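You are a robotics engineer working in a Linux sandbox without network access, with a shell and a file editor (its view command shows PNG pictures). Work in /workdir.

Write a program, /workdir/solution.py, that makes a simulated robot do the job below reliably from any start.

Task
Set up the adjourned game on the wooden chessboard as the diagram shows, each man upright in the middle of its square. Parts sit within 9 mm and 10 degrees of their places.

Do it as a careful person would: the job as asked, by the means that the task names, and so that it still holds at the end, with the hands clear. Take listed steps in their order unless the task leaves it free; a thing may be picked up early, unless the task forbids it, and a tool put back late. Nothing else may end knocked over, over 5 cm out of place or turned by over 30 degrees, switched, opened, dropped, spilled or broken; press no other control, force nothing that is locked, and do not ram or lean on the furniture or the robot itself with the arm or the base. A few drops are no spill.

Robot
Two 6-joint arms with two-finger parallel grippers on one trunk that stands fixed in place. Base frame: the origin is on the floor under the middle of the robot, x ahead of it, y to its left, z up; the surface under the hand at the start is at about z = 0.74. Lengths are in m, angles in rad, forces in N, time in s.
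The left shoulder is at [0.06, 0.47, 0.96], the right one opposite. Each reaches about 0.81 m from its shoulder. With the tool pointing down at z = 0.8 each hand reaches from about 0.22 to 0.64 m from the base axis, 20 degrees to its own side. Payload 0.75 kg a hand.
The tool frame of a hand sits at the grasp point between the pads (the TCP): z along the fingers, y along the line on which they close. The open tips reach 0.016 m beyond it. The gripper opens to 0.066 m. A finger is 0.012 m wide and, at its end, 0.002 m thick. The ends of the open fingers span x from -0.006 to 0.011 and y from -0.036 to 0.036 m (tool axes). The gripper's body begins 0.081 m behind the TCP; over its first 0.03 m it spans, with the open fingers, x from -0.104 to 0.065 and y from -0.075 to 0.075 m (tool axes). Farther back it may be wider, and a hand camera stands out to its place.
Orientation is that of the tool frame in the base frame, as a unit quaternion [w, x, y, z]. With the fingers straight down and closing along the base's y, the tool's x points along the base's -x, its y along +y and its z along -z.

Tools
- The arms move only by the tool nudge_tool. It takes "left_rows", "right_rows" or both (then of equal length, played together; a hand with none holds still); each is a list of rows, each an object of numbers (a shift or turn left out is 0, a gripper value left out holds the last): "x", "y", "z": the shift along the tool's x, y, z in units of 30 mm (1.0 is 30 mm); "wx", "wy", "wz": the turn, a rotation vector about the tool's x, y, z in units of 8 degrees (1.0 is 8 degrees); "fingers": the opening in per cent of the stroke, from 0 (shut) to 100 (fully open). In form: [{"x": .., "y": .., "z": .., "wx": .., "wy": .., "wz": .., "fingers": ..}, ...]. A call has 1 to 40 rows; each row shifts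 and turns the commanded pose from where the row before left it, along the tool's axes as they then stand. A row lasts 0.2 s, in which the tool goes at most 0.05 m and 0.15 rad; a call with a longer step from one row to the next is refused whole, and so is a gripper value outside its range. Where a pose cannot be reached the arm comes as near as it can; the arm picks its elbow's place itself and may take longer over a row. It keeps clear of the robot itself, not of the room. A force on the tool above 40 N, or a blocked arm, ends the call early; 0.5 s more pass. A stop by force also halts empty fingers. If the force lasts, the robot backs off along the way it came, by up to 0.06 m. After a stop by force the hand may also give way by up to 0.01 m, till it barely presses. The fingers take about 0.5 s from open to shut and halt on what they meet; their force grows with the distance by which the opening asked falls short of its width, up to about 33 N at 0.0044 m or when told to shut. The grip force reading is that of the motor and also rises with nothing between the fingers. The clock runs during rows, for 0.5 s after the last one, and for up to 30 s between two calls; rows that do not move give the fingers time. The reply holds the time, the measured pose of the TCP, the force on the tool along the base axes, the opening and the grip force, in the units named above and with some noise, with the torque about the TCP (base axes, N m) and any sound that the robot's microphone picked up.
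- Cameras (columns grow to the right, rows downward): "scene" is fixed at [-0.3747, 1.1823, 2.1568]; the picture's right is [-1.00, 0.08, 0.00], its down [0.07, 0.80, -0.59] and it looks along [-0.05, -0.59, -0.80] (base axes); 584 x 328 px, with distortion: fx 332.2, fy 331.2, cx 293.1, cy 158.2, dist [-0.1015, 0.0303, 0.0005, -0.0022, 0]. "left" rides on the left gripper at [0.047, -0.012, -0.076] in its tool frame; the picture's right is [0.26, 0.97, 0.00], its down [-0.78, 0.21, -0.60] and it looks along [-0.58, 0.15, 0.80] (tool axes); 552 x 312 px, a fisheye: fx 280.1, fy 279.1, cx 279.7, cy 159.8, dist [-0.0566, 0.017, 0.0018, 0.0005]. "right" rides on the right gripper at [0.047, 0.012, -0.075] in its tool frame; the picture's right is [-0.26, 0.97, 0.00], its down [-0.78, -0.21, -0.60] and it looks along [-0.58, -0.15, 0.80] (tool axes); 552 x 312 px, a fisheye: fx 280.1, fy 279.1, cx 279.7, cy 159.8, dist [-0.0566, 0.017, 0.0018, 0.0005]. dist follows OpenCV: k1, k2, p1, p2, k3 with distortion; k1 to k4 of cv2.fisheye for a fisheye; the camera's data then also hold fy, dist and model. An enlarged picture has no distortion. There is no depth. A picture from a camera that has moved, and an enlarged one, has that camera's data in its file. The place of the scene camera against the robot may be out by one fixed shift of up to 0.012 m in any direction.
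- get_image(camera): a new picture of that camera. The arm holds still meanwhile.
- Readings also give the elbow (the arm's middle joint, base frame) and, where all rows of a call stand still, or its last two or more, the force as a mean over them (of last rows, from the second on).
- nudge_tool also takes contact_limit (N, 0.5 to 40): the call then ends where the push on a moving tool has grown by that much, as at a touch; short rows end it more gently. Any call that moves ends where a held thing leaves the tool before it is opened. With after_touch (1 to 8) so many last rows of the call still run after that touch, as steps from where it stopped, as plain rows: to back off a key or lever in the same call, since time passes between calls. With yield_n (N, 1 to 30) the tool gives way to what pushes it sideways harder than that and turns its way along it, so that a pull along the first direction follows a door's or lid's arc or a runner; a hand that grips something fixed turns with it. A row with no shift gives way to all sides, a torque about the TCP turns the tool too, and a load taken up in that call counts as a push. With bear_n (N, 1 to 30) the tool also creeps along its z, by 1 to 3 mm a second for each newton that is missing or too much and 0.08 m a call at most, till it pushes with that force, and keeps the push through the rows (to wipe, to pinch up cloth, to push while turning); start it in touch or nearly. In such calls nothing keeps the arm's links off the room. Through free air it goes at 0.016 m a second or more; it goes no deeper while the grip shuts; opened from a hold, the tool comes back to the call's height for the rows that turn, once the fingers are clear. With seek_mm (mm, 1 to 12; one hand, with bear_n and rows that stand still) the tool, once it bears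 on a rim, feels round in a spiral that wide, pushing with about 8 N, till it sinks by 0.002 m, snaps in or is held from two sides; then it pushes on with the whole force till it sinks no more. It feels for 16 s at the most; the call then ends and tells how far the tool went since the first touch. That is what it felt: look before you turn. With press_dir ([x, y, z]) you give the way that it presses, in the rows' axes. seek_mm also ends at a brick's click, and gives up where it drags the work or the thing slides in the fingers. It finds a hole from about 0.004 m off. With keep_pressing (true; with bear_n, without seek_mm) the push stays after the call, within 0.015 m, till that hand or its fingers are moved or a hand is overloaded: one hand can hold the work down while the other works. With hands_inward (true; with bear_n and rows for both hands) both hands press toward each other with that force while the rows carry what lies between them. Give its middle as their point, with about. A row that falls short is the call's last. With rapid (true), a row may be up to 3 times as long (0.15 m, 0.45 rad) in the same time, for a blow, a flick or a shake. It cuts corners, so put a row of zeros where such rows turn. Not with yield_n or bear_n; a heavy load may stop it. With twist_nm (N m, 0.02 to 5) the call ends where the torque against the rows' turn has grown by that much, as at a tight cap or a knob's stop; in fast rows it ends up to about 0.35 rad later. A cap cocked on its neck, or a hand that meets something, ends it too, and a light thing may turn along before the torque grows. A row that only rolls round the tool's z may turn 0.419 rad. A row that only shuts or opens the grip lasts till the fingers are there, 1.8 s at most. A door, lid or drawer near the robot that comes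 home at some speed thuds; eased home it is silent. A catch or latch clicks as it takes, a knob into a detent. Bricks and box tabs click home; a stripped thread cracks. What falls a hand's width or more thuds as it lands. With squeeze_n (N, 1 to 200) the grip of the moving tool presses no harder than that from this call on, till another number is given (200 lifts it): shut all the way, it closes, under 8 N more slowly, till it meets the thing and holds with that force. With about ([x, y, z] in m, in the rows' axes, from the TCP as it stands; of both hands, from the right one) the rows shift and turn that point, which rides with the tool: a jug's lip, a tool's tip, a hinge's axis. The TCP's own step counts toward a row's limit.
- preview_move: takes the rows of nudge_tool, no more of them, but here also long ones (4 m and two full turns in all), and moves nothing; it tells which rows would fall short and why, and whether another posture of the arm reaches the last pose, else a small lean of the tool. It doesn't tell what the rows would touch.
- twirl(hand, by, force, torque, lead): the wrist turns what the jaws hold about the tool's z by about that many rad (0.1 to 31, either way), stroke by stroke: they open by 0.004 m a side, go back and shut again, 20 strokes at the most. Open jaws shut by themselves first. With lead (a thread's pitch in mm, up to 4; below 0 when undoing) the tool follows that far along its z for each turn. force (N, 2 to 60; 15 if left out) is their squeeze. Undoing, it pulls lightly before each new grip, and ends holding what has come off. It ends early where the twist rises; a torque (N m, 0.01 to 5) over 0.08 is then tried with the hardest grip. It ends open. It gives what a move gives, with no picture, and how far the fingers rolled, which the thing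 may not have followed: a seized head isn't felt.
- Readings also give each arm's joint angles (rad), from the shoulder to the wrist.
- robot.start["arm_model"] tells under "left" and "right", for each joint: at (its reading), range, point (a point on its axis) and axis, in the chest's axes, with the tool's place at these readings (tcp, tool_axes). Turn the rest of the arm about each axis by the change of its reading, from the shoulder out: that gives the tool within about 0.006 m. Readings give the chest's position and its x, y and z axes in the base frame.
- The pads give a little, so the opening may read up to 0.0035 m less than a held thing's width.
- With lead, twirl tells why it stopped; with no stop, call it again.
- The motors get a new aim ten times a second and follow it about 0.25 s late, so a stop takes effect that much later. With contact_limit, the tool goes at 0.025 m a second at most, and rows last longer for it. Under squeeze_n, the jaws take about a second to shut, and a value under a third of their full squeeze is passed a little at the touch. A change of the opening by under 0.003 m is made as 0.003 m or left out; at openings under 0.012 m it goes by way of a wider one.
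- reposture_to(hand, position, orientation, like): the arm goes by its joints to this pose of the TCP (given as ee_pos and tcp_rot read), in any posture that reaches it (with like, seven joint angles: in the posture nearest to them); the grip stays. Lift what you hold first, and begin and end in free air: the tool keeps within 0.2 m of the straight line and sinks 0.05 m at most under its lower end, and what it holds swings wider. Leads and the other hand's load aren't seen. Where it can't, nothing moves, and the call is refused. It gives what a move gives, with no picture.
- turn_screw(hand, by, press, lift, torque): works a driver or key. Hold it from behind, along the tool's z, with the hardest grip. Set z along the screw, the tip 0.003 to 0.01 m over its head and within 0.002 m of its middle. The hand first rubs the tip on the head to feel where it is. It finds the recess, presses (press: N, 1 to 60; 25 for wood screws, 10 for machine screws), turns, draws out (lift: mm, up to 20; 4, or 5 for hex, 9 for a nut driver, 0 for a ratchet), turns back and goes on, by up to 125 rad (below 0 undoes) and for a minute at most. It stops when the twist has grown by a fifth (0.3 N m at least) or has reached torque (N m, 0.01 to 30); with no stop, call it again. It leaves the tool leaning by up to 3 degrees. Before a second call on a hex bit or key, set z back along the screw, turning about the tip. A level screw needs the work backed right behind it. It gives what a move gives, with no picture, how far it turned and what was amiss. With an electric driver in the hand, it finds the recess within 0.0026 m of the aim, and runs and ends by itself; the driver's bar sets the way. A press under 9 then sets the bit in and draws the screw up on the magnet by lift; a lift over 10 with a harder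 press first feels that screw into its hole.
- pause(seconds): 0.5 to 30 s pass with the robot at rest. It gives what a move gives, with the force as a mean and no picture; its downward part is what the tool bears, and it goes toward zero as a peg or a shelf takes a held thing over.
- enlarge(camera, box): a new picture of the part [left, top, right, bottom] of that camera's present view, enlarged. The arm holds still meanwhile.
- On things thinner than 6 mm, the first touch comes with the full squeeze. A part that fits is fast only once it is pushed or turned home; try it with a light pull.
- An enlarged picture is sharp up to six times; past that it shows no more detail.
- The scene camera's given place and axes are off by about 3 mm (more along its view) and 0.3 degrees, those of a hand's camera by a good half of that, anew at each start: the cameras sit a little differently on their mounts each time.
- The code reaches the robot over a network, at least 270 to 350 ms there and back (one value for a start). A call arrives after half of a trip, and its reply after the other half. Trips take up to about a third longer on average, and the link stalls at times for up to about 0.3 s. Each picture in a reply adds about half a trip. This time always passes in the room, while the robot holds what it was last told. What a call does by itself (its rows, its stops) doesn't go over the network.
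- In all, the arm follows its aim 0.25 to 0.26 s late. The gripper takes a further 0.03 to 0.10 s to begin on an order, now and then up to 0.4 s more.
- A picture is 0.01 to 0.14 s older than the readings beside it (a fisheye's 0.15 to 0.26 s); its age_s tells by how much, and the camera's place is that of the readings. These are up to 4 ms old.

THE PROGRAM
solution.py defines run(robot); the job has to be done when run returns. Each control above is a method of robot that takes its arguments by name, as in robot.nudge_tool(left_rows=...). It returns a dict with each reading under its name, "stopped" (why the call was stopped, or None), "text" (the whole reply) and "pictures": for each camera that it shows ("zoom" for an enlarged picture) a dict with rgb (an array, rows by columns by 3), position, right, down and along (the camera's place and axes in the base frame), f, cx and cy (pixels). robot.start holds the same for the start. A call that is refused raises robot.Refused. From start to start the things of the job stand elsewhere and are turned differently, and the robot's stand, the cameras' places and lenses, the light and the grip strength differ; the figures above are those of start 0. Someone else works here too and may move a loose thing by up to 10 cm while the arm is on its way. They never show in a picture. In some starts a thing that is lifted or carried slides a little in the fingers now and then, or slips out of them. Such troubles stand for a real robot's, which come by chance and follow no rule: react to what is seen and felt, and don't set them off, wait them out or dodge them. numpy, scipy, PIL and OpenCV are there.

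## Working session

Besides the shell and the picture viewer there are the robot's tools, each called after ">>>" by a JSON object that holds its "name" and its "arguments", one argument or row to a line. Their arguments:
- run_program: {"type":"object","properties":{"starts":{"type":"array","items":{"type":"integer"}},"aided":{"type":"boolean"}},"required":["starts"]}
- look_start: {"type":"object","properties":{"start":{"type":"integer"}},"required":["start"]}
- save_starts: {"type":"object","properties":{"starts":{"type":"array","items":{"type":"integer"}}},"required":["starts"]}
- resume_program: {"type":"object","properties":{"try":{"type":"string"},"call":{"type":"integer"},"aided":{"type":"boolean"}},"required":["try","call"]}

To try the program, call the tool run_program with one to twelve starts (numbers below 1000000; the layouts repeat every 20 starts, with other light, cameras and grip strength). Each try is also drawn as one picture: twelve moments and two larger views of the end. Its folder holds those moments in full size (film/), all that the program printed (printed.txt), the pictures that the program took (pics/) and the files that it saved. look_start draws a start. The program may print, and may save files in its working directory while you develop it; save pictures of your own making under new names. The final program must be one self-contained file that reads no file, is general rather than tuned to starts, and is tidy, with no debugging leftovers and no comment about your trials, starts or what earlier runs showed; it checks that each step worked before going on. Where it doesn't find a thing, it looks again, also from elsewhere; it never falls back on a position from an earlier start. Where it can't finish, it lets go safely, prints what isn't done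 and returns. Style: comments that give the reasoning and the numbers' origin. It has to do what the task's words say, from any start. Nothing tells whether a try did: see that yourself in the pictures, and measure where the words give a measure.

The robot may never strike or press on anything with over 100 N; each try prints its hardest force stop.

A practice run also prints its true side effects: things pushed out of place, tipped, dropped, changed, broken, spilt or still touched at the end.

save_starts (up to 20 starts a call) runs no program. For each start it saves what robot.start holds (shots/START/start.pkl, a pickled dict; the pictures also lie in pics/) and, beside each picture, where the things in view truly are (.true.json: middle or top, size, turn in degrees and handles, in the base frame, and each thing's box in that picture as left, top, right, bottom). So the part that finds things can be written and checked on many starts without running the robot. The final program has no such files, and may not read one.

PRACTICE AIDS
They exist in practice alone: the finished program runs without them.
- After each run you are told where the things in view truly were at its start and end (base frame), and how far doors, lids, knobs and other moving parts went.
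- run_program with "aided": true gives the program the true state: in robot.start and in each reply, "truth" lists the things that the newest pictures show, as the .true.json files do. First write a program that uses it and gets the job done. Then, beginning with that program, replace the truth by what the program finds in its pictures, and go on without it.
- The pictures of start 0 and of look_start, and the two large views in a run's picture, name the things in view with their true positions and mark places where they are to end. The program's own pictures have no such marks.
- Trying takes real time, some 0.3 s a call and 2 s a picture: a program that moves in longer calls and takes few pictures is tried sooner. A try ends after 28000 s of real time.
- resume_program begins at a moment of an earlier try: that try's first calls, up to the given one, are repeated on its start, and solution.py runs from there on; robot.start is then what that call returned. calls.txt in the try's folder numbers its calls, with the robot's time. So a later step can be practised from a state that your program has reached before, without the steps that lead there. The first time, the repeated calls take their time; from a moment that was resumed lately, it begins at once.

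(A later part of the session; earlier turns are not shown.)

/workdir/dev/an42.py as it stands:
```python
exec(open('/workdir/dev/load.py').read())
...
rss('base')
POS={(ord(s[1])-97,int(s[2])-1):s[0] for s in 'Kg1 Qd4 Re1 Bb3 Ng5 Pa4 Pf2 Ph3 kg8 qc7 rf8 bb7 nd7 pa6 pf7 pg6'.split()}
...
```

```bash
cd /workdir && sed -n 1,60p src/30_arm.py; cat src/40_board.py src/45_diagram.py
```

```text
# ---------------------------------------------------------------------------
# The hand's shape (tool axes)
# ---------------------------------------------------------------------------

STROKE = 66 * MM
CAMERA_AT = np.array([47.15, 12.4, -75.55]) * MM    # the right one's; the left is its mirror
PAD = np.array([3.4, 0, 11.5]) * MM                 # the middle of the fingertips' grip
# A finger, measured in its camera's pictures. Each line has z, the span in x,
# and the span in y counted from the tip's inner face.
FINGER = np.array([[-81, -32, 32, 9, 42],
                   [-53, -26, 26, 8, 29],
                   [-20, -13, 17, 4.4, 14.5],
                   [0, -6, 12, 2, 6.5],
                   [16, -1.3, 8.3, 0, 2]]) * MM
# The gripper's body as the robot's description gives it, drawn out to the wrist.
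BODY = np.array([[-104, -75, -200], [65, 75, -81]]) * MM


def box_corners(low, high):
    return np.array(list(itertools.product(*zip(low, high))))


def finger_corners(opening, side):
    """The four corners of each of a finger's cross-sections."""
    return np.array([[(x, side * (opening / 2 + y), line[0]) for x in line[1:3] for y in line[3:]]
                     for line in FINGER])


def tip_corners(opening):
    return np.r_[finger_corners(opening, 1)[-1], finger_corners(opening, -1)[-1]]


def gap_to_hand(points, opening):
    """How near points in the tool's frame come to the fingers or the body."""
    x, y, z = points.T
    y = np.abs(y) - opening / 2
    low, high, inner, outer = (np.interp(z, FINGER[:, 0], edge) for edge in FINGER.T[1:])
    finger = np.c_[np.maximum(low - x, x - high), np.maximum(inner - y, y - outer), z - FINGER[-1, 0]]
    body = np.maximum(BODY[0] - points, points - BODY[1])
    return norm(np.maximum([finger, body], 0)).min(initial=1)


# ---------------------------------------------------------------------------
# The arms
# ---------------------------------------------------------------------------

JOINTS = [0, 1, 3, 4, 5, 6]    # the third of the seven listed joints is fixed

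# Measured by bringing each joint to one command from either side: it sags
# in step with its load, and friction stops it short by FRICTION (rad) and a
# share that grows with the load. Loads are counted as levers, in metres.
FRICTION = np.array([5, 3, 3, 2, 1, 5]) / 1000
FRICTION_BY_LOAD = 0.0155
SAG_BY_LOAD = np.array([0, 28, 36, 35, 32, 0]) / 1000


class Chain:
    """An arm's kinematics, with errors that make the real arm differ from the model.

    The errors are a small shift and turn before each joint and of the
# ---------------------------------------------------------------------------
# The wooden board, which also serves to calibrate the arms
# ---------------------------------------------------------------------------

TABLE_Z = 0.74            # from the robot's description
SQUARE = 38 * MM          # measured: a board of 340 mm with a border of 18 mm
BOARD_HALF = 170 * MM
BOARD_THICK = 13 * MM


class Board:
    """The board's pose (x toward rank 8, z up) and the sightings that it rests on."""

    def __init__(self, arms):
        self.arms = arms
        self.pose = None
        self.has_moved = False
        self.sightings = []    # (arm, joint angles, the camera's pose in the board's frame, weight)

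    def middle_of(self, square):
        file, rank = square
        return self.pose @ (np.array([rank - 3.5, 3.5 - file, 0]) * SQUARE)

    def patch_in(self, view):
        """The level chequered patch at table height: (places, its pose to the camera).

        The bounds are twice what an arm may be out by before it is calibrated.
        """
        for places, pixels in find_chequers(view.gray):
            seen = view.plane_pose(places * SQUARE, pixels)
            middle = view.pose @ seen @ np.r_[places.mean(axis=0) * SQUARE, 0]
            if (view.pose @ seen).rot[2, 2] > np.cos(12 * DEG) and abs(middle[2] - TABLE_Z) < 0.07:
                return places, seen
        return None, None

    def pose_in(self, view):
        """A spot on the board, and its pose if the picture spans all its ranks and files."""
        places, seen = self.patch_in(view)
        if places is None:
            return None, None
        patch, middle = view.pose @ seen, grid_middle(places)
        if middle is None:
            return patch @ np.r_[places.mean(axis=0) * SQUARE, 0], None
        ahead = level(0) if self.pose is None else self.pose.rot[:, 0]
        far = max([*patch.rot.T[:2], *-patch.rot.T[:2]], key=ahead.dot)
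        spot = patch @ np.r_[middle * SQUARE, 0]
        return spot, Pose(spot, turn(UP * heading_of(far)))

    def camera_in(self, view, pose):
        """The camera's pose in the frame of a board at about this pose, and the crossings in sight."""
        places, seen = self.patch_in(view)
        if places is None or len(places) < 12:
            return None, None
        # The patch doesn't tell which squares it has; the rough pose does.
        rough, points = pose.inverse() @ view.pose @ seen, np.c_[places * SQUARE, np.zeros(len(places))]
        patch = Pose().spun(np.rint(heading_of(rough.rot[:, 0]) / (90 * DEG)) * 90 * DEG)
        squares = np.rint((rough @ points - patch @ points).mean(axis=0) / SQUARE)
        return patch.shifted(squares * [SQUARE, SQUARE, 0]) @ seen.inverse(), view.pose @ seen @ points

    def sight(self, arm, view, pose):
        """Calibrates with a picture of the board at about this pose; tells if it was of use."""
        camera, crossings = self.camera_in(view, pose)
        if camera is None:
            return False
        # Crossings are good to about 0.2 px, and the joints' readings to 0.4 mrad.
        slopes = view.slopes(crossings, arm.pose.pos).reshape(-1, 6) / 0.2
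        by_angle = arm.real.state(arm.angles)[1] * 0.0004
        doubt = np.linalg.inv(slopes.T @ slopes) + by_angle @ by_angle.T
        self.sightings.append((arm, arm.angles, camera, np.linalg.inv(doubt)))
        self.adjust()
        view.pose = self.pose @ camera
        return True

    def adjust(self):
        """Fits both arms' errors (48 each) and the board's place and turn (4) to all sightings."""
        prior = np.zeros((100, 100))
        blocks = {arm: slice(48 * i, 48 * i + 48) for i, arm in enumerate(self.arms)}
        for arm, block in blocks.items():
            prior[block, block] = np.linalg.inv(arm.real.spread())
        for round_number in range(4):
            normal = prior.copy()
            pull = -prior @ np.concatenate([*(arm.real.errors for arm in self.arms), np.zeros(4)])
            for arm, angles, camera, weight in self.sightings:
                tool, _, by_error = arm.real.state(angles)
                seen = self.pose @ camera @ arm.mount.inverse()
                slope = np.zeros((6, 100))
                slope[:, blocks[arm]] = by_error
                slope[:3, 96:99] = -np.eye(3)
                slope[:, 99] = -np.r_[np.cross(UP, seen.pos - self.pose.pos), UP]
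                miss = tool.step_to(seen)
                # Once the fit has settled, a sighting that stays far off counts less.
                trust = 1 if round_number < 2 else 1 / (1 + miss @ weight @ miss / 20)
                normal += trust * slope.T @ weight @ slope
                pull += trust * slope.T @ weight @ miss
            step = np.linalg.solve(normal, pull)
            for arm, block in blocks.items():
                arm.real.set_errors(arm.real.errors + step[block])
            self.pose = self.pose.stepped(np.r_[step[96:99], UP * step[99]])

    def find_first_rank(self, views):
        """Turns the pose so that a1 is dark and the border's figures run from 1 to 8."""
        def grays(*spots):
            patches = self.pose @ (np.array(spots)[:, None] * SQUARE + level_grid(7 * MM, 0.5 * MM))
            return [sample(view.gray, view.project(patches)) for view in views if view.shows(patches).all()]

        def paint(x):    # a 1 covers about 0.14 of its patch, an 8 about 0.24
            shares = []
            for gray, in grays((x, 4.24, 0)) + grays((x, -4.24, 0)):
                ground, figure = np.percentile(gray, [20, 98])
                if figure > 1.3 * ground:
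                    shares.append(np.mean(gray > (ground + figure) / 2))
            return np.median([*shares, 0.19])

        pairs = [pair for k in range(-3, 4) for pair in grays((k - 0.5, 0.5 - k, 0), (k + 0.5, 0.5 - k, 0))]
        if sum(np.sign(like_a1.mean() - beside.mean()) for like_a1, beside in pairs) > 0:
            self.pose = self.pose.spun(90 * DEG)
        if paint(-3.5) > paint(3.5) + 0.04:
            self.pose = self.pose.spun(180 * DEG)

    def align(self, view):
        """Sets a picture's pose right by the board, and notes if the board has been moved.

        The squares' edges are then left out, as they would pass for outlines.
        """
        camera, crossings = self.camera_in(view, self.pose)
        if camera is not None:
            seen = self.pose @ camera
            # A shift by whole squares shows only in crossings beyond the board's last ones.
            beyond = np.abs(self.pose.inverse() @ crossings).max(axis=1) > 3.5 * SQUARE
            if apart(seen @ view.pose.inverse() @ crossings, crossings).mean() > 5 * MM or beyond.sum() > 2:
                self.has_moved = True
                return view
            # A calibrated arm knows its camera's pose to 0.7 mm and 0.15 degrees.
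            slopes = view.slopes(crossings, view.pose.pos).reshape(-1, 6) / 0.2
            by_board, by_arm = slopes.T @ slopes, np.diag(np.repeat([0.7 * MM, 0.15 * DEG], 3) ** -2)
            step = np.linalg.solve(by_board + by_arm, by_board @ view.pose.step_to(seen))
            view.pose = view.pose.stepped(step)
        for offset in [*np.arange(-4, 5) * SQUARE, -BOARD_HALF, BOARD_HALF]:
            line = flat_grid([offset], np.linspace(-BOARD_HALF, BOARD_HALF, 12))
            for pose in (self.pose, self.pose.spun(90 * DEG)):
                view.hide(pose @ line, margin=0.003)
        return view


# ---------------------------------------------------------------------------
# The diagram
# ---------------------------------------------------------------------------

PRINTED_SQUARE = 33.1 * MM                    # measured from two viewpoints
SHEET = np.array([[-5, -4.8], [7.8, 4.3]])    # its corners, in squares from the grid's middle

# The usual chess signs as they fill a square, white above black. Capitals
# stand for the white men, as in chess notation.
LETTERS = "KQRBNPkqrbnp"
SIGNS = """
............... .......+....... ............... ............... ............... ...............
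.......#+...... ....+...+.+.... ..+##.###.##+.. ......+++...... ......++....... ......+##......
.......#+...... .....+.+.+.+... ...##+###+##... ......+.+...... ....++#.+...... ......#+#......
....+++.+++.... ..++++.#.+#+... ...........+... ......###...... ....+.+.#...... ......###......
..+#++#+#++#+.. ..++.+.+.++++.. ....+++++++.... .....#####..... ...+++...#..... .....#+.+#.....
..#....#+...#+. ..++...+++.++.. ....+.....+.... .....#+.+#+.... ...###...+#.... .....#...#+....
.++....#+...++. ...++.+.+.++... ....+.....+.... .....##+##+.... ...#......#.... .....#...#+....
..#....#+...++. ...++.#+#.+.... ....+.....+.... .....+####..... ...+...+..+#... .....#####.....
..#....#+...#.. ...+#+#+#++.... ....+.....+.... ......+.++..... ...#..##...#... ....##+++##....
..+#########+.. ...+#######+... ....+++++++.... .....++..+..... ..+#.##+...#... ...++.....+#...
...+#+++++++... ...+#.....++... ....+.....++... .....++..+..... ...+##.....#+.. ...#.......#+..
....+......+... ...+#+++++#+... ...++.....++... .....#...++.... ....+......+#.. ..++........#..
....#+++++++... ...+#+++++#+... ..+#########+.. ....#+...+#.... ....+......+#.. ..+##########..
....+++++++.... ....+++++++.... ...+++++++++... ....+++++++.... ....+++++++++.. ...++++++++++..
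............... ............... ............... ............... ............... ...............
.......++...... ....+..#+.+.... ...##.+#+.+#+.. ......+#+...... .......+....... ......+#+......
.......#+...... ....##.#++#.... ...+#+###+#+... ......+##...... ....++.#....... ......+##......
....+++.+++.... ..++++.+.++.+.. ....#+++++#+... ......+##...... ....+###+...... ......+##......
...#++#++++++.. ..#+.#.#.+++#.. ....+######.... .....+#+##..... ....+###++..... .....+###+.....
..#+##+#+##+#.. ...+.#.#.++++.. ....+#####+.... .....++..+..... ...++####+..... .....#####.....
..+#####+###++. ...+.#+#+#++... ....+#####+.... .....++.+#..... ...+######+.... .....#####.....
..+#####+###++. ...++#+#+#++... ....+#####+.... .....+###+..... ...+######+.... .....+####.....
..++##+#+##+#.. ....#######.... ....+#####+.... ......###+..... ...+######++... ....+#####+....
...#+++##++#+.. ....#######.... ....+#####+.... ......###+..... ...+#++####+... ...+#######+...
....++++++++... ....###+++#.... ....#######.... .....+###+..... .....+#####+... ...#########+..
....+#####++... ....#######.... ....+.....++... .....#####+.... ....+######+... ..+#########+..
....++++++++... ....#++++++.... ...++++++++++.. ....+######.... ....+######++.. ..+#########+..
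....+++++++.... ....+++++++.... ...+++++++++... ............... .....+++++..... ...............
"""


def diagram_in(view):
    """The diagram's pose (x along its ranks, y up its files), or None."""
    for places, pixels in find_chequers(view.gray):
        patch = view.pose @ view.plane_pose(places * PRINTED_SQUARE, pixels)
        if len(places) < 16 or patch.rot[2, 2] > np.cos(20 * DEG):
            continue    # a mere scrap, or the wooden board: the sheet leans on a stand
        upright = max((patch.spun(k * 90 * DEG).rot for k in range(4)), key=lambda rot: rot[2, 1])
        # Glare may wash out some of the pale squares, but not the black line
        # round them: that tells where the patch lies in the grid.
        middles = itertools.product(*(np.arange(way.max() - 3, way.min() + 4) for way in places.T))
        poses = [Pose(patch @ (np.r_[middle, 0] * PRINTED_SQUARE), upright) for middle in middles]
        framed = [pose for pose in poses if framed_sides(view, pose) >= 3]
        if len(framed) == 1:
            return framed[0]
    return None


def framed_sides(view, pose):
    """How many sides of a grid at this pose show a thin dark line."""
    strip = flat_grid(np.linspace(-3.9, 3.9, 40), np.linspace(3.88, 4.12, 9)) * PRINTED_SQUARE
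    count = 0
    for quarter in range(4):
        points = pose.spun(quarter * 90 * DEG) @ strip
        gray, seen = sample(view.gray, view.project(points)), view.shows(points).all(axis=0)
        dark = gray[2:-2].min(axis=0) < 0.93 * np.minimum(gray[0], gray[-1])
        count += seen.sum() >= 10 and dark[seen].mean() > 0.7
    return count


def printed_squares(view, pose):
    """The ink in each square that is wholly in sight, by (file, rank)."""
    line = np.linspace(-0.42, 0.42, 30)
    inks = {}
    for square in itertools.product(range(8), repeat=2):
        points = pose @ ((flat_grid(line, -line) + np.r_[square, 3.5] - 3.5) * PRINTED_SQUARE)
        if view.shows(points).all():
            green = sample(view.rgb, view.project(points))[..., 1]    # green squares look pale in it
            inks[square] = 1 - green / np.percentile(green, 75)
    return inks


def letter_for(ink):
    """The letter of the sign in a square: "" if it is empty, None if that is unclear."""
    def strokes(picture):    # leaves out shadows, which are soft
        return (picture - cv2.GaussianBlur(picture, (0, 0), 2.5)).ravel()

    signs = np.array([[".+#".index(mark) for mark in word] for word in SIGNS.split()], float)
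    signs = signs.reshape(2, 14, 6, 15).transpose(0, 2, 1, 3).reshape(12, 14, 15)
    # On a green square the inside of a white sign is lighter than its ground.
    to_the_left = signs.cumsum(axis=2)
    inside = (signs == 0) & (to_the_left > 0) & (to_the_left < to_the_left[..., -1:])
    seen = strokes(cv2.resize(ink, (15, 15), interpolation=cv2.INTER_AREA)[:14])
    seen /= np.hypot(norm(seen), 0.3)    # leaves mere grain small
    likeness = np.array([unit(strokes(sign)) @ seen for sign in [*signs, *(signs - inside)]])
    # The right sign scores over 0.6, an empty square mostly under 0.2.
    if likeness.max() < 0.35:
        return ""
    return LETTERS[likeness.argmax() % 12] if likeness.max() > 0.55 else None
```

```bash
cd /workdir && cat src/60_plan.py src/65_body.py
```

```text
# ---------------------------------------------------------------------------
# Planning: which arm holds a man how
# ---------------------------------------------------------------------------

CLEAR_HEIGHT = 78 * MM    # over the board: a king's height and 12 mm
HEADINGS = np.arange(24) * 15 * DEG
# Leaning adds up to 0.17 m of reach; beyond these leans the hand's body meets the table.
LEANS = np.array([-50, -45, -40, -35, -30, -15, 0, 10, 20, 30, 35, 40, 44, 48, 52, 56, 60]) * DEG
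RELAY_EFFORT = 3          # setting down on the way counts like leaning by 37 degrees

# `grip` is the hand's pose in the man's frame, `goal` the man's pose at the end.
Carry = collections.namedtuple("Carry", "effort man arm grip opening goal")


def hand_at(point, heading, lean):
    """The hand's pose with its pads at a point."""
    rot = hand_axes(heading, lean)
    return Pose(point - rot @ PAD, rot)


def backed_off(hand):
    """The pose 60 mm back, from which the camera sees a whole man beyond the fingertips.

    A leaning hand goes up at 55 degrees at least, else its wrist would straighten.
    """
    back = -hand.rot[:, 2]
    return hand.shifted(60 * MM * unit(np.r_[back[:2], max(back[2], 1.4 * norm(back[:2]))]))


def width_in(kind, grip):
    """How wide a man is between the fingertips."""
    touched = kind.sections[np.abs(kind.sections[:, 0, 2] - (grip @ PAD)[2]) < 4.5 * MM]
    return np.ptp(touched @ grip.rot[:, 1])


def easiest(plans):
    return min(filter(None, plans), key=lambda plan: plan.effort, default=None)


class Planner:
    """Plans for one man as things stand; the open fingers are `slack` wider than he is."""

    def __init__(self, arms, table, man, slack, failed):
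        self.arms, self.table, self.man, self.kind = arms, table, man, man.kind
        self.slack = slack
        self.failed = failed    # poses of the hand at which something went wrong

    def effort(self, arm, hand, opening):
        """How awkward it is to grip or let go at this pose; infinite if it can't be done.

        Each of these counts 1: a lean of 30 degrees, a twist of 120, a gap of only
        8 mm, a stretched arm. A failure within 30 mm and 35 degrees counts 3.
        """
        backed, lifted = backed_off(hand), hand.shifted(UP * (CLEAR_HEIGHT + FELT_DEPTH))
        twist = wrap(heading_of(hand.rot[:, 1]) - 90 * DEG - arm.outward(hand.pos))
        if abs(twist) > 160 * DEG or not all(map(arm.reaches, (lifted, hand, backed))):
            return np.inf
        gap = min(self.table.gap(pose, opening, self.man) for pose in (hand, backed))
        if gap < self.slack / 5:
            return np.inf
        stretched = not all(arm.reaches(pose, bend=0.5) for pose in (lifted, hand))
        failures = sum(norm(hand.step_to(pose) * [20, 20, 20, 1, 1, 1]) < 0.6 for pose in self.failed)
        lean = np.pi - tilt_of(hand)
        return norm([lean / (30 * DEG), twist / (120 * DEG), 8 * MM / gap]) ** 2 + stretched + 3 * failures

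    def awkwardness(self, spin):
        """A knight's flat head is best held by its cheeks, else by nose and mane, never askew."""
        skew = np.abs(wrap(4 * spin)) / 4
        flat = np.where(skew < 20 * DEG, 2 * skew + 2 * np.sin(spin) ** 2, np.inf)
        return 0 * spin if self.kind.is_round else flat

    def grips(self, arm, pose, point, rolled=True):
        """The ways to grip the man, at this pose, by a point on his axis: carries without a goal.

        Rolled round a lying man by up to 30 degrees, one finger passes over a rim beside him.
        """
        grips = []
        floor = (pose @ self.kind.points)[:, 2].min()
        for spin, lean in itertools.product(HEADINGS, LEANS):
            closing = pose.spun(spin).rot[:, 1]
            awkwardness = self.awkwardness(spin) if point is self.kind.grip else 1
            if abs(closing[2]) > (0.55 if rolled else 0.13) or awkwardness == np.inf:
                continue
            heading = heading_of(closing) - 90 * DEG
            hand = (swing(pose @ point, level(heading) * np.arcsin(closing[2]))
                    @ hand_at(pose @ point, heading, lean))
            opening = width_in(self.kind, pose.inverse() @ hand) + self.slack
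            # The tips reach 4.5 mm beyond the pads' middle; they can spare 3 mm of that.
            too_low = max(floor + MM - (hand @ tip_corners(opening))[:, 2].min(), 0)
            hand = hand.shifted(UP * too_low)
            effort = self.effort(arm, hand, opening) if too_low < 3 * MM else np.inf
            if effort < np.inf:
                effort += awkwardness + 3 * abs(closing[2])
                grips.append(Carry(effort, self.man, arm, pose.inverse() @ hand, opening, None))
        return grips

    def settings(self, arm, spot):
        """The effort to stand the man on a spot, or take him from it, by heading and lean."""
        opening = width_in(self.kind, hand_at(self.kind.grip, 90 * DEG, 0)) + self.slack
        return np.array([[self.effort(arm, hand_at(spot + self.kind.grip, heading, lean), opening)
                          for lean in LEANS] for heading in HEADINGS])

    def stood_up(self, carry, spot, settings, to_go):
        """A grip with its easiest goal on a spot. `to_go` is the effort left, by the way he then faces."""
        spin = heading_of(carry.grip.rot[:, 1]) - 90 * DEG
        fingers = carry.grip.rot[:, 2]
        # Let go within 12 degrees of upright, a man rights himself.
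        tilts = np.abs(LEANS - np.arctan2(fingers @ level(spin), -fingers[2]))
        efforts = (settings + np.roll(to_go, round(spin / HEADINGS[1]))[:, None]
                   + np.where(tilts < 12 * DEG, 0.7 * tilts / DEG, np.inf))
        if efforts.min() == np.inf:
            return None
        heading, lean = np.unravel_index(efforts.argmin(), efforts.shape)
        goal = Pose(spot, hand_axes(HEADINGS[heading], LEANS[lean]) @ carry.grip.rot.T)
        return carry._replace(effort=carry.effort + efforts.min(), goal=goal)

    def onward(self, here, there, to_go):
        """One arm's least effort to carry him between two spots, by the way he faces at the first."""
        efforts = [np.roll(here, -k, axis=0) + (there + np.roll(to_go, k)[:, None]).min(axis=0)
                   + self.awkwardness(spin) for k, spin in enumerate(HEADINGS)]
        return np.min(efforts, axis=(0, 2))

    def free_spots(self, room):
        """Spots on the board with this much room round them."""
        spots = self.table.board.pose @ level_grid(3.75 * SQUARE, 1.5 * SQUARE)
        return [spot for spot in spots if self.table.room_at(spot, self.man) > room]

    def plan(self, target, facing):
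        """The first carry on the easiest way to a target, or None."""
        def from_pose(pose):
            return easiest(self.stood_up(carry, spot, settings[arm], to_go)
                           for arm in self.arms
                           for carry in self.grips(arm, pose, self.kind.grip, pose is self.man.pose)
                           for spot, settings, to_go in stations)

        last = {arm: self.settings(arm, target) for arm in self.arms}
        least = np.min(list(last.values()))
        if least == np.inf or self.table.room_at(target, self.man) < self.kind.radius + 2 * MM:
            return None
        # Where it costs little, a knight is set to face the opponent.
        at_target = 0.2 * np.abs(wrap(HEADINGS - facing)) * (not self.kind.is_round)
        stations = [(target, last, at_target)]
        direct = from_pose(self.man.pose)
        if direct and direct.effort < least + RELAY_EFFORT:
            return direct
        # Stood on a free spot, he can go to the other hand, or be gripped at another lean.
        for spot in self.free_spots(35 * MM):
            settings = {arm: self.settings(arm, spot) for arm in self.arms}
            to_go = np.min([self.onward(settings[arm], last[arm], at_target) for arm in self.arms], axis=0)
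            stations.append((spot, settings, to_go + RELAY_EFFORT))
        best = from_pose(self.man.pose)
        if is_lying(self.man.pose):
            return easiest([best, self.laid_anew(from_pose)])
        return best

    def laid_anew(self, from_pose):
        """The carry that lays a fallen man where he is easiest to stand up, or None."""
        pose = self.man.pose
        # Besides his head, his foot will do for this.
        grips = [carry for arm in self.arms for point in (self.kind.grip, UP * 3 * MM, UP * 6 * MM)
                 for carry in self.grips(arm, pose, point)]
        flat = min(self.kind.lying, key=lambda stance: norm(stance.step_to(pose)[3:]))
        best = None
        for spot, heading in itertools.product(self.free_spots(55 * MM) if grips else (), HEADINGS[::2]):
            goal = Pose().spun(heading) @ flat
            goal = goal.shifted(spot - goal @ self.kind.middle * [1, 1, 0])
            first = easiest(carry._replace(effort=carry.effort + RELAY_EFFORT
                                           + self.effort(carry.arm, goal @ carry.grip, carry.opening))
                            for carry in grips)
            second = from_pose(goal) if first.effort < np.inf else None
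            if second:
                best = easiest([best, first._replace(effort=first.effort + second.effort, goal=goal)])
        return best


# ---------------------------------------------------------------------------
# Getting about, and looking
# ---------------------------------------------------------------------------

NO_LOAD = np.zeros((0, 3))
HAND_CORNERS = np.r_[box_corners(*BODY), tip_corners(STROKE)]


def aimed_at(spot, heading, lean, distance):
    """The hand's pose from which its camera sees a spot between the fingertips."""
    rot = hand_axes(heading, lean)
    sight = CAMERA_AT * [1, 0, 1] + distance * unit((PAD - CAMERA_AT) * [1, 0, 1])
    return Pose(spot - rot @ sight, rot)


class Pilot:
    """Takes the hands about, one at a time, above all men wherever they may be by now."""

    def __init__(self, table):
        self.table = table

    def too_low_by(self, hand, load):
        return max(self.table.top + CLEAR_HEIGHT - (hand @ np.r_[HAND_CORNERS, load])[:, 2].min(), 0)

    def raised(self, hand, load=NO_LOAD):
        return hand.shifted(UP * self.too_low_by(hand, load))

    def is_clear(self, arm, leg, load):
        return all(self.too_low_by(hand, load) < 6 * MM and self.table.gap(hand, arm.opening) > 4 * MM
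                   for hand in map(arm.real.pose, leg))

    def route(self, arm, goal, load=NO_LOAD):
        """Legs that go up, across (straight, or else by way of a pose at half reach) and down, or None."""
        start, end = self.raised(arm.pose, load), self.raised(goal, load)
        up = [start] if start.pos[2] > arm.pose.pos[2] + 3 * MM else []
        down = [goal] if end.pos[2] > goal.pos[2] + MM else []
        heading = arm.outward((start.pos + end.pos) / 2)
        drawn_in = Pose(arm.shoulder + 0.38 * level(heading), hand_axes(heading, 0))
        for across in ([end], [drawn_in, end]):
            legs = []
            for pose in up + across + down:
                pace = 0.035 if pose in across else 0.02
                leg = arm.line(legs[-1][-1] if legs else arm.angles, pose, pace)
                if leg is None or pose in across and not self.is_clear(arm, leg, load):
                    break
                legs.append(leg)
            else:
                return legs
        return None

    def travel(self, arm, goal, load=NO_LOAD):
        legs = self.route(arm, goal, load)
        if legs is None:
            raise Trouble(f"the {arm.side} arm has no clear way to {goal.pos.round(3)}")
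        arm.follow(*legs)

    def park(self, arm):
        """Takes a hand up in front of its shoulder, out of the other's way."""
        rest = Pose(arm.shoulder * [1, 1.05, 1] + [0.27, 0, 0.06], hand_axes(0, 0))
        if norm(arm.pose.pos - rest.pos) > 0.04:
            self.travel(arm, rest)

    def visit(self, arm, *poses):
        """Takes the open hand to the first of these poses that it can reach; tells if it did."""
        for pose in poses:
            if arm.reaches(pose, bend=0.45) and self.table.gap(pose, STROKE) > 20 * MM:
                try:
                    self.park(arm.other)
                    self.travel(arm, pose)
                except Trouble as trouble:
                    print(f"{trouble}; looking from elsewhere")
                    continue
                if arm.opening < STROKE - 3 * MM:
                    arm.set_fingers(STROKE)
                return True
        return False


class Scout:
    """Finds the board, the diagram and the men with the hands' cameras."""

    def __init__(self, arms, table, pilot):
        self.arms, self.table, self.board, self.pilot = arms, table, table.board, pilot
        self.given_up = collections.Counter()    # men that were looked for everywhere

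    def by_distance(self, spot):
        return sorted(self.arms, key=lambda arm: apart(arm.shoulder, spot))

    def find_board(self, arm):
        """Looks till one picture spans all the board's ranks and files: its pose, and that picture."""
        # The spots cover what the hands can reach; from 0.3 m up a picture takes in a whole board.
        spots = itertools.cycle(flat_grid([0.4, 0.55, 0.3], [0, -0.2, 0.2]).reshape(-1, 3))
        spot = self.board.pose.pos if self.board.pose else None
        for attempt in range(15):
            spot = next(spots) if spot is None else spot
            heading = arm.outward(spot)
            out = min(apart(spot, arm.shoulder) - 0.18, 0.48) - 0.03 * (attempt % 3)
            place = arm.shoulder + out * level(heading + (0, 10, -10, 20, -20)[attempt % 5] * DEG)
            place[2] = TABLE_Z + 0.3
            self.pilot.visit(arm, Pose(place, hand_axes(heading_of(spot - place), 10 * DEG)))
            view = arm.look(width=1.5)
            spot, pose = self.board.pose_in(view)
            if pose:
                return pose, view
        raise Trouble("the wooden board was not found")

    def calibrate(self, arm):
        """Sights the board from poses that differ in every joint, which tells the arm's errors."""
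        pose, view = self.find_board(arm)
        self.board.pose = self.board.pose or pose
        self.board.sight(arm, view, pose)
        views = []
        heading, out = arm.outward(pose.pos), apart(pose.pos, arm.shoulder)
        # Places from the board's middle, as seen from the shoulder; then the hand's turns in degrees.
        for back, side, up, twist, lean in [
                (0.16, 0, 0.22, 0, 0), (0.07, 0.14, 0.2, -80, -8), (0.1, 0.1, 0.14, -45, 0),
                (0.2, 0.12, 0.13, -35, 15), (0.22, 0, 0.13, 0, 30), (0.2, -0.12, 0.2, 40, 5),
                (0.08, -0.14, 0.13, 75, 0), (0.02, 0, 0.15, 0, -25), (0.1, 0, 0.12, 0, 8)]:
            places = [self.board.pose.pos + turn(UP * heading) @ [-max(back, out - reach), side, up]
                      for reach in (0.54, 0.46)]
            axes = hand_axes(heading + twist * DEG, lean * DEG)
            if self.pilot.visit(arm, *(Pose(place, axes) for place in places)):
                view = arm.look()
                if self.board.sight(arm, view, self.board.pose):
                    views.append(view)
        if len(views) < 3:
            raise Trouble(f"the {arm.side} camera saw too little of the board")
        return views

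    def read_diagram(self, arm):
        """Reads the position off the sheet, till each square's reading leads by two pictures."""
        votes = {square: collections.Counter() for square in itertools.product(range(8), repeat=2)}
        sheet, unread = None, list(votes)
        # Till the sheet is found, the view swings ever wider from straight across the board.
        for attempt, swung in enumerate([0, -20, 20, 0, -40, 40, -10, 10, -60, 60, 0, -30, 30, -80, 80]):
            # Each picture is taken from another place over the board, so that any glare moves.
            side, up = (0.1, 0.04, 0.16, 0.22)[attempt % 4], (0.26, 0.23, 0.2)[attempt % 3]
            place = self.board.pose.pos + [-0.04, side, up]
            place -= max(apart(place, arm.shoulder) - 0.62, 0) * level(arm.outward(place))    # within reach
            if sheet is None:
                spot = place + 0.35 * level(swung * DEG) - UP * 0.12
            else:
                spot = sheet @ np.r_[(np.mean(unread, axis=0) - 3.5) * PRINTED_SQUARE / 2, 0]
            if self.pilot.visit(arm, Pose(place, hand_axes(heading_of(spot - place), 38 * DEG))):
                view = arm.look(spot, width=0.8)
                seen = diagram_in(view)
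                sheet = seen or sheet
                for square, ink in printed_squares(view, seen).items() if seen else ():
                    votes[square].update({letter_for(ink)} - {None})
            unread = [square for square, count in votes.items()
                      if 2 * max(count.values(), default=0) - count.total() < 2]
            if not unread:
                letters = {square: max(count, key=count.get) for square, count in votes.items()}
                self.table.position = {square: letter for square, letter in letters.items() if letter}
                paper = flat_grid(*np.linspace(*SHEET, 20).T).reshape(-1, 3) * PRINTED_SQUARE
                self.table.fixtures = np.r_[PLATFORM, sheet @ paper]
                return
        raise Trouble("the diagram could not be read")

    def views_of(self, spot):
        """Pictures of a spot from up to four sides; the farther arm helps if the nearer can't."""
        views = []
        for arm in self.by_distance(spot):
            for twist in (-75, -25, 25, 75) if len(views) < 3 else ():
                poses = [aimed_at(spot, arm.outward(spot) + share * twist * DEG, lean * DEG, distance)
                         for share in (1, 0.6) for lean, distance in [(5, 0.26), (20, 0.29), (-10, 0.26)]]
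                if self.pilot.visit(arm, *poses):
                    views.append(self.board.align(arm.look(spot, width=1.05)))
        return views

    def survey(self, *spots):
        spots = [np.r_[spot[:2], self.table.top] for spot in spots]
        for _ in range(2):
            self.follow_board()
            shots = [(self.views_of(spot), spot) for spot in spots]
            if not self.board.has_moved:
                break
        for find in (self.table.find_trays, self.table.find_standing, self.table.find_fallen):
            for views, spot in shots:
                if len(views) > 1:
                    find(views, spot)

    def look_round(self, *spots):
        """Takes stock round these spots, and ever farther from them while a man is missing."""
        self.survey(*spots)
        others = self.board.pose.pos + flat_grid([-0.15, 0.02, 0.19], np.arange(-2, 3) * 0.2).reshape(-1, 3)
        for spot in sorted(others, key=lambda other: apart(np.array(spots), other).min()):
            if not self.table.missing - self.given_up:
                return
            self.survey(spot)
        self.given_up = self.table.missing

    def follow_board(self):
        """Finds the board again if it was moved; the men on it have gone along."""
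        if not self.board.has_moved:
            return
        pose, _ = self.find_board(self.by_distance(self.board.pose.pos)[0])
        pose.pos[2] = self.table.top
        for man in self.table.men:
            on_board = self.board.pose.inverse() @ man.pose
            if np.abs(on_board.pos).max() < BOARD_HALF:
                man.pose = pose @ on_board
        self.board.pose, self.board.has_moved = pose, False
```

```bash
cd /workdir && cat src/70_job.py; cat dev/an42.py dev/load.py dev/x_trace.py dev/build.sh
```

```text
# ---------------------------------------------------------------------------
# Moving one man
# ---------------------------------------------------------------------------

class Move:
    """Carries out a plan, checking each step in a picture."""

    def __init__(self, plan, table, pilot):
        self.plan, self.table, self.pilot = plan, table, pilot
        self.arm, self.man, self.kind = plan.arm, plan.man, plan.man.kind
        self.held = None    # the man's pose in the tool's frame, while the hand has him

    def look(self, at):
        return self.table.board.align(self.arm.look(at, width=0.9))

    def locate(self, doubt):
        """Checks in a new picture that the man is about where he should be, and notes just where."""
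        view = self.look(self.man.middle)
        score, pose = self.man.refit([view.without(self.table.others(self.man))], doubt)
        if score < SEEN - 0.04:    # less will do where he is expected
            self.table.phantoms.append(self.man.middle)
            raise Trouble(f"the {self.man} is not seen at {self.man.pose.pos.round(3)}")
        self.man.pose = pose
        return view

    def see_in_hand(self):
        """Notes how the man sits in the fingers now, as he may have slid."""
        view, hand = self.look(self.arm.pose @ self.held @ self.kind.middle), self.arm.pose
        pose, (x, y, z) = hand @ self.held, hand.rot.T
        turns = [2 * DEG * x, 6 * DEG * y] + [10 * DEG * pose.rot[:, 2]] * (not self.kind.is_round)
        freedom = freedom_of(pose, hand @ PAD, [2 * MM * x, MM * y, 2 * MM * z], turns)
        score, seen = fit([view], self.kind, pose, freedom, reach=3 * MM)
        if score < SEEN + 0.08:    # he may have swung far about the pads
            swung = [swing(hand @ PAD, y * angle * DEG) @ pose for angle in range(-90, 91, 10)]
            score, seen = best_of(fit([view], self.kind, start, freedom, reach=3 * MM) for start in swung)
        if score > SEEN:
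            self.held = hand.inverse() @ seen
        return view.without([Man(self.man.letter, hand @ self.held)])

    def pick_up(self):
        arm, man, grip = self.arm, self.man, self.plan.grip
        self.pilot.park(arm.other)
        self.pilot.travel(arm, backed_off(man.pose @ grip))
        arm.set_fingers(self.plan.opening)
        self.table.check_room(self.locate(doubt=4 * MM), man.pose @ grip @ PAD)
        arm.settle(man.pose @ grip)
        self.locate(doubt=2 * MM)
        arm.settle(man.pose @ grip, within=1.8 * MM)
        arm.set_fingers(0, squeeze_n=15)    # a hundred times a man's weight
        # The pads give, so the opening reads up to 3.5 mm less than the man's width.
        if abs(arm.opening + 1 * MM - width_in(self.kind, grip)) > 4 * MM:
            self.table.phantoms.append(man.middle)
            raise Trouble(f"the fingers shut to {arm.opening / MM:.0f} mm, which doesn't fit the {man}")
        self.held = arm.pose.inverse() @ man.pose
        self.table.men.remove(man)

    def resting(self, goal):
        """The hand's pose that rests the man at his goal; if he has swung, it rights him where it can."""
        planned = goal @ self.plan.grip
        axis = (planned @ self.held).rot[:, 2]
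        righting = unit(np.cross(axis, goal.rot[:, 2])) * np.arccos(min(axis @ goal.rot[:, 2], 1))
        for share in (1, 0.7, 0.4, 0):
            rot = turn(share * righting) @ planned.rot @ self.held.rot
            on_rim = 0 if is_lying(goal) else self.kind.radius * norm(rot[:2, 2])
            hand = Pose(goal.pos + UP * on_rim, rot) @ self.held.inverse()
            if ((1 - share) * norm(righting) < 15 * DEG and self.arm.reaches(hand, bend=0.2)
                    and self.table.gap(hand, self.plan.opening) > MM):
                return hand
        raise Trouble(f"the {self.man} has turned too far in the fingers")

    def bring_over(self, goal):
        load = self.held @ self.kind.points
        self.pilot.travel(self.arm, self.pilot.raised(self.resting(goal), load), load)

    def set_down(self, goal):
        """Looks at the man just over his goal, aims with his foot still clear, and eases him down."""
        arm = self.arm
        arm.move(self.resting(goal).shifted(UP * 14 * MM), pace=0.015)
        self.see_in_hand()
        hand = self.resting(goal)
        for _ in range(3):
            arm.settle(hand.shifted(UP * 6 * MM), within=1.5 * MM)
            arm.move(hand, pace=0.004, may_touch=True)
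            if norm(arm.pose @ self.held.pos - hand @ self.held.pos) < 3 * MM:
                break
        facing = heading_of((hand @ self.held).rot[:, 0])
        self.man.pose = goal if is_lying(goal) else Pose(goal.pos).spun(facing)
        self.table.men.append(self.man)
        self.let_go()

    def let_go(self):
        self.held = None
        self.arm.set_fingers(self.plan.opening)
        if self.pilot.too_low_by(self.arm.pose, NO_LOAD) > 10 * MM:
            self.arm.move(backed_off(self.arm.pose), pace=0.015)

    def make(self):
        self.pick_up()
        self.bring_over(self.plan.goal)
        self.table.check_room(self.see_in_hand(), self.plan.goal.pos)
        if self.table.board.has_moved:
            raise Trouble("the board has been moved")
        self.set_down(self.plan.goal)
        self.locate(doubt=4 * MM)

    def give_up(self):
        """Frees the hand. A man that it still has goes back where he was, or else straight down."""
        if self.held and self.arm.opening > 3 * MM:
            try:
                self.bring_over(self.man.pose)
                self.set_down(self.man.pose)
            except SETBACKS as trouble:
                print(trouble)
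        if self.held and self.arm.opening > 3 * MM:
            height = (self.arm.pose @ np.r_[self.held @ self.kind.points, HAND_CORNERS])[:, 2].min()
            lowered = self.arm.pose.shifted(UP * (self.table.top + 2 * MM - height))
            self.arm.move(lowered, pace=0.008, may_touch=True)
        self.let_go()


# ---------------------------------------------------------------------------
# The job
# ---------------------------------------------------------------------------

ALLOWED = 9 * MM    # the task's tolerance; a man who is seen off by half of it is set again


def name_of(square):
    return "abcdefgh"[square[0]] + str(square[1] + 1)


class Job:
    def __init__(self, robot):
        left, right = self.arms = Arm(robot, "left"), Arm(robot, "right")
        left.other, right.other = right, left
        self.board = Board(self.arms)
        self.table = Table(self.board)
        self.pilot = Pilot(self.table)
        self.scout = Scout(self.arms, self.table, self.pilot)
        self.tries = collections.Counter()    # carries by square
        self.failed = []                      # poses of the hand at which something went wrong

    def prepare(self):
        left, right = self.arms
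        self.scout.calibrate(right)
        self.board.find_first_rank(self.scout.calibrate(left))
        self.scout.read_diagram(left)
        # Men that are not in play are kept on either side of a board.
        self.scout.look_round(*self.board.pose.pos + [[0.02, 0.29, 0], [0.02, -0.29, 0]])

    def urgency(self, square):
        """Far squares come first, as the hand leans low over nearer ones to reach them. Then by colour."""
        spot = self.board.middle_of(square)
        return max(min(apart(arm.shoulder, spot) for arm in self.arms), 0.57), self.table.position[square]

    def next_plan(self):
        placed = {square: self.table.man_on(square, ALLOWED / 2) for square in self.table.position}
        squares = [square for square, man in placed.items() if not man and self.tries[square] < 15]
        # The fingers open 8 mm wider than the man on each side, or 4 mm if nothing else will do.
        for slack, square in itertools.product((16 * MM, 8 * MM), sorted(squares, key=self.urgency)[::-1]):
            letter, target = self.table.position[square], self.board.middle_of(square)
            facing = heading_of(self.board.pose.rot[:, 0]) + np.pi * letter.islower()
            men = [man for man in self.table.men if man.letter == letter and man not in placed.values()]
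            for man in sorted(men, key=lambda man: apart(man.middle, target)):
                plan = Planner(self.arms, self.table, man, slack, self.failed).plan(target, facing)
                if plan:
                    self.tries[square] += 1
                    return plan
        return None

    def carry_out(self, plan):
        move = Move(plan, self.table, self.pilot)
        try:
            move.make()
        except SETBACKS as trouble:
            print(f"{trouble}; looking again")
            self.failed.append(plan.arm.pose)
            move.give_up()
            self.scout.look_round(self.failed[-1] @ PAD)

    def set_up(self):
        """Moves men till a fresh look at the whole board shows nothing more to do."""
        checked, setbacks = None, 0    # `checked` is the board's pose at that look
        while setbacks + len(self.failed) < 25:
            try:
                self.scout.follow_board()
                plan, board = self.next_plan(), self.board.pose
                if plan:
                    checked = None
                    self.carry_out(plan)
                elif checked is board:
                    return
                else:
                    self.scout.look_round(*board @ level_grid(4 * SQUARE, 4 * SQUARE))    # its quarters
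                    checked = board
                    setbacks += self.board.pose is not board
            except SETBACKS as trouble:
                print(trouble)
                setbacks += 1
        raise Trouble("too much has gone wrong")

    def finish(self):
        for last_try, arm in itertools.product((False, True), self.arms):
            try:
                self.pilot.park(arm)
            except Trouble as trouble:
                print(f"Not done: taking the hand away, as {trouble}" if last_try else trouble)
        for square, letter in self.table.position.items():
            if not self.table.man_on(square, ALLOWED):
                print(f"Not done: the {Man(letter, None)} is not on {name_of(square)}")


def run(robot):
    job = Job(robot)
    try:
        job.prepare()
        job.set_up()
    except SETBACKS as trouble:
        print(f"Not done: setting up the game, as {trouble}")
    job.finish()
exec(open('/workdir/dev/load.py').read())
import resource
rss('base')
POS={(ord(s[1])-97,int(s[2])-1):s[0] for s in 'Kg1 Qd4 Re1 Bb3 Ng5 Pa4 Pf2 Ph3 kg8 qc7 rf8 bb7 nd7 pa6 pf7 pg6'.split()}
d=load2(sys.argv[1]); B=Board([]); B.pose=Pose(*d['board']); T=Table(B); T.position=POS
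print(collections.Counter((e['tag'][:3],cv2.imdecode(e['pic']['rgb'],1).shape) for e in d['log']).most_common(8))
rss('log'); L=d['log'][-16:]; t=time.process_time()
shots=[([B.align(view2(e)) for e in L[i:i+4]],L[i+3]['spot']) for i in range(0,16,4)]
rss('views')
for v,s in shots: T.find_trays(v,s); T.find_standing(v,s)
rss('standing')
print(time.process_time()-t,sorted((m.letter,(m.pose.pos[:2]*1e3).round(1).tolist()) for m in T.men))
T.men.pop(); T.find_fallen(*shots[0]); rss('fallen')
import pickle,sys,glob,time
sys.path.insert(0,'/workdir/dev'); from viz import *
exec(compile(''.join(open(f).read() for f in sorted(glob.glob('/workdir/src/*.py'))),'all','exec'))
np.set_printoptions(precision=1,suppress=True,linewidth=200,floatmode='fixed',sign=' ')
def load(path):
    d=pickle.load(open(path+'/log.pkl','rb'))
    class R: start=d['start']
    arms={s:Arm(R,s) for s in('left','right')}; B=Board(list(arms.values())); B.pose=Pose(*d['board'])
    for s,A in arms.items():
        A.real.set_errors(d['err'][s]*np.r_[np.ones(42),np.zeros(6)])
    def view(e):
        A=arms[e['side']]; A.angles=e['q']; A.opening=e['op']; return A.view_of(e['pic'])
    for e in d['log']:
        if e['tag'] in('find','cal','diagram','tray'): B.sight(arms[e['side']],view(e))
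    b=[t for t in d['truth'] if 'board' in t['name']][0]
    W=B.pose@Pose(b['centre'][:2]+[0.753],turn(UP*(b['yaw']+90)*DEG)).inverse()
    return d,arms,B,W,view
KN={k.name:k for k in KINDS.values()}
def draw(v,items,crop=None,size=240):
    im=np.ascontiguousarray(v.rgb.astype(np.uint8)); 
    px=outline(v,items[0][0],items[0][1])[0]; c=(px.max(0)+px.min(0))/2; h=np.ptp(px,axis=0).max()*.65
    if crop is False: c=v.centre; h=276
    sc=size/(2*h); im=cv2.warpAffine(im,np.c_[np.eye(2)*sc,(h-c)*sc],(size,size),flags=cv2.INTER_LINEAR)
    for k,p,col in items:
        for q in outline(v,k,p)[0]: cv2.circle(im,tuple(np.rint((q-c+h)*sc*4).astype(int)),2,col if sample(v.clear,q)>.99 else (0,0,255),-1,cv2.LINE_AA,2)
    return im
def label(im,t): cv2.putText(im,t,(2,12),0,.42,(0,0,0),3); cv2.putText(im,t,(2,12),0,.42,(255,255,0),1); return im
def load2(run):
    d=pickle.load(open(f'/workdir/runs/{run}/log.pkl','rb')); return d
def view2(e):
    pic=dict(e['pic'],rgb=cv2.imdecode(e['pic']['rgb'],1)); v=View(pic,Pose(*e['pose']))
    for side in (-1,1): v.hide(Pose(*e['hand'])@finger_corners(e['op'],side),margin=.015)
    return v
JOB=[None]; STRUTH={}; CT=[0]
def W_():
    b=[t for t in JOB[0].arms[0].robot.start.get('truth',[]) if 'board' in t['name']]
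    return JOB[0].board.pose@Pose(b[0]['centre'][:2]+[0.753],turn(UP*(b[0]['yaw']+90)*DEG)).inverse() if b else None
def tr(man,mid):
    W=W_(); T=[t for t in TRUTH[0] if t['name'].replace('wooden ','')==str(man)]
    if W is None or not T: return ''
    t=min(T,key=lambda t:norm(W@t['centre']-mid)); return f"| true-est {F((W@t['centre']-mid)*1e3)} tilt {t['tilt']} z {t['foot_top_z'][0]}"
def now(): return CALLS[-1]['t'] if CALLS else 0
def hook(cls,name,before=None,after=None):
    f=getattr(cls,name)
    def g(s,*a,**k):
        if before: before(s,*a,**k)
        t=time.process_time(); r=f(s,*a,**k); CT[0]=time.process_time()-t
        if after: after(s,r,*a,**k)
        return r
    setattr(cls,name,g)
def tag(t): TAG[0]=t
FIT=[None]; _fit=fit
def fit(views,kind,pose,*a,**k):
    r=_fit(views,kind,pose,*a,**k); FIT[0]=(r[0],pose,r[1]); FITS.append(r); return r
FITS=[]
def note(kind): LOG[-1].setdefault('fits',[]).append((kind.name,FIT[0][0],pp(FIT[0][1]),pp(FIT[0][2])))
hook(Arm,'view_of',after=lambda s,v,p:LOG[-1].update(pose=pp(v.pose),hand=pp(s.pose),t=now(),men=[(m.letter,pp(m.pose)) for m in JOB[0].table.men]))
hook(Scout,'find_board',lambda s,*a:tag('find'),lambda s,*a:tag('cal'))
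hook(Scout,'calibrate',after=lambda s,r,A:P('cal',A.side,now(),len(r),s.board.pose.pos*1e3,'mount',A.real.mount_flaw.pos*1e3,len(r)))
hook(Board,'align',after=lambda s,r,v:LOG[-1].update(told=LOG[-1]['pose'],pose=pp(v.pose)))
hook(Scout,'read_diagram',lambda s,A:tag('diagram'),lambda s,r,A:P('diagram',now(),sum(e['tag']=='diagram' for e in LOG),' '.join(sorted(l+name_of(q) for q,l in s.table.position.items()))))
def _rf(s,r,*a,**k): s.score=r[0]
hook(Man,'refit',after=_rf)
SV={}
def _vo(s,r,spot): SV[id(r)]=len(LOG)-1
hook(Scout,'views_of',lambda s,*a,**k:tag('survey%d'%len(LOG)),_vo)
def _s0(s,*a):
    s.was=s.missing
    for m in s.men: m.__dict__.pop('score',0)
def _sv(s,r,views,spot):
    P('survey',now(),'pic',SV[id(views)],spot*1e3,'cpu %.0f'%CT[0],' '.join(f"{m.letter}{'_'*int(is_lying(m.pose))}:{m.score:.2f}" for m in s.men if hasattr(m,'score')),'missing',''.join(s.missing.elements()),'n',len(s.men))
    LOG[SV[id(views)]].update(spot=spot,after=[(m.letter,pp(m.pose)) for m in s.men])
hook(Table,'find_standing',_s0,_sv); hook(Table,'find_fallen',_s0,lambda s,*a:s.was and _sv(s,*a))
def _pl(s,p):
    if p: h=p.man.pose@p.grip; g=p.goal@p.grip; P('PLAN',now(),p.man,p.arm.side,'lying'*int(is_lying(p.man.pose)),'effort %.1f'%p.effort,p.man.pose.pos*1e3,'to',(s.board.pose.inverse()@p.goal.pos)[:2]/SQUARE,'tilt %.0f'%(tilt_of(p.goal)/DEG),'lean',*['%.0f'%(np.arctan2(-x.rot[2,0],-x.rot[2,2])/DEG) for x in(h,g)],'twist',*['%.0f'%(wrap(heading_of(x.rot[:,1])-np.pi/2-p.arm.outward(x.pos))/DEG) for x in(h,g)],'cpu %.0f'%CT[0])
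hook(Job,'next_plan',after=_pl)
hook(Move,'pick_up',lambda s:tag('pick '+str(s.man)),lambda s,r:(P('   shut %.1f of %.1f'%(s.arm.opening*1e3,width_in(s.kind,s.plan.grip)*1e3),'head at',s.held@s.kind.grip*1e3),tag('set '+str(s.man))))
_loc=Move.locate
def _l(s,*a,**k):
    try: return _loc(s,*a,**k)
    finally: note(s.kind); P('   locate',len(LOG)-1,'%.2f'%FIT[0][0],(FIT[0][2].pos-FIT[0][1].pos)[:2]*1e3,tr(s.man,s.man.middle))
Move.locate=_l
def _i0(s): s.h0=s.held; FITS.clear()
def _ih(s,r):
    A=s.arm; FIT[0]=(best_of(FITS)[0],A.pose@s.h0,A.pose@s.held); note(s.kind); P('   inhand',len(LOG)-1,'%.2f'%FIT[0][0],'op %.1f'%(A.opening*1e3),'head',s.held@s.kind.grip*1e3,'turn',s.h0.step_to(s.held)[3:]/DEG,'tilt %.0f'%(tilt_of(A.pose@s.held)/DEG),tr(s.man,A.pose@s.held@s.kind.middle))
hook(Move,'see_in_hand',_i0,_ih)
def _fin(s):
    P('FINAL',' '.join(f"{l}{name_of(q)}:{min([apart(m.pose.pos,s.board.middle_of(q))*1e3 for m in s.table.men if m.letter==l and not is_lying(m.pose)]+[999]):.1f}" for q,l in s.table.position.items()))
hook(Job,'finish',_fin)
_print=print
def print(*a,**k):
    if 'file' not in k: _print('>>>',now(),*a,file=OUT,flush=True)
    _print(*a,**k)
_init=Job.__init__
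def _i(s,r): _init(s,r); JOB[0]=s; ARMS.update(left=s.arms[0],right=s.arms[1])
Job.__init__=_i
_run=run
def run(robot):
    t0=time.time()
    try: _run(Rb(robot))
    except KeyboardInterrupt: print('TEST CUT OFF')
    finally:
        J=JOB[0]
        for e in LOG: e['pic']=dict(e['pic'],rgb=cv2.imencode('.jpg',e['pic']['rgb'],[1,97,cv2.IMWRITE_JPEG_SAMPLING_FACTOR,cv2.IMWRITE_JPEG_SAMPLING_FACTOR_444])[1])
        pickle.dump(dict(start=robot.start,log=LOG,calls=CALLS,truth=robot.start.get('truth',[]),board=pp(J.board.pose),err={A.side:A.real.errors for A in J.arms}),open('log.pkl','wb'))
        P('END',now(),'real %.0f cpu %.0f'%(time.time()-t0,time.process_time()),len(LOG),'pics',len(CALLS),'calls')
#!/bin/sh
cd /workdir; if [ $# -gt 0 ]; then cat src/*.py dev/common.py "$@" > solution.py; else cat src/*.py > solution.py; fi; python3 -c "import solution"
```

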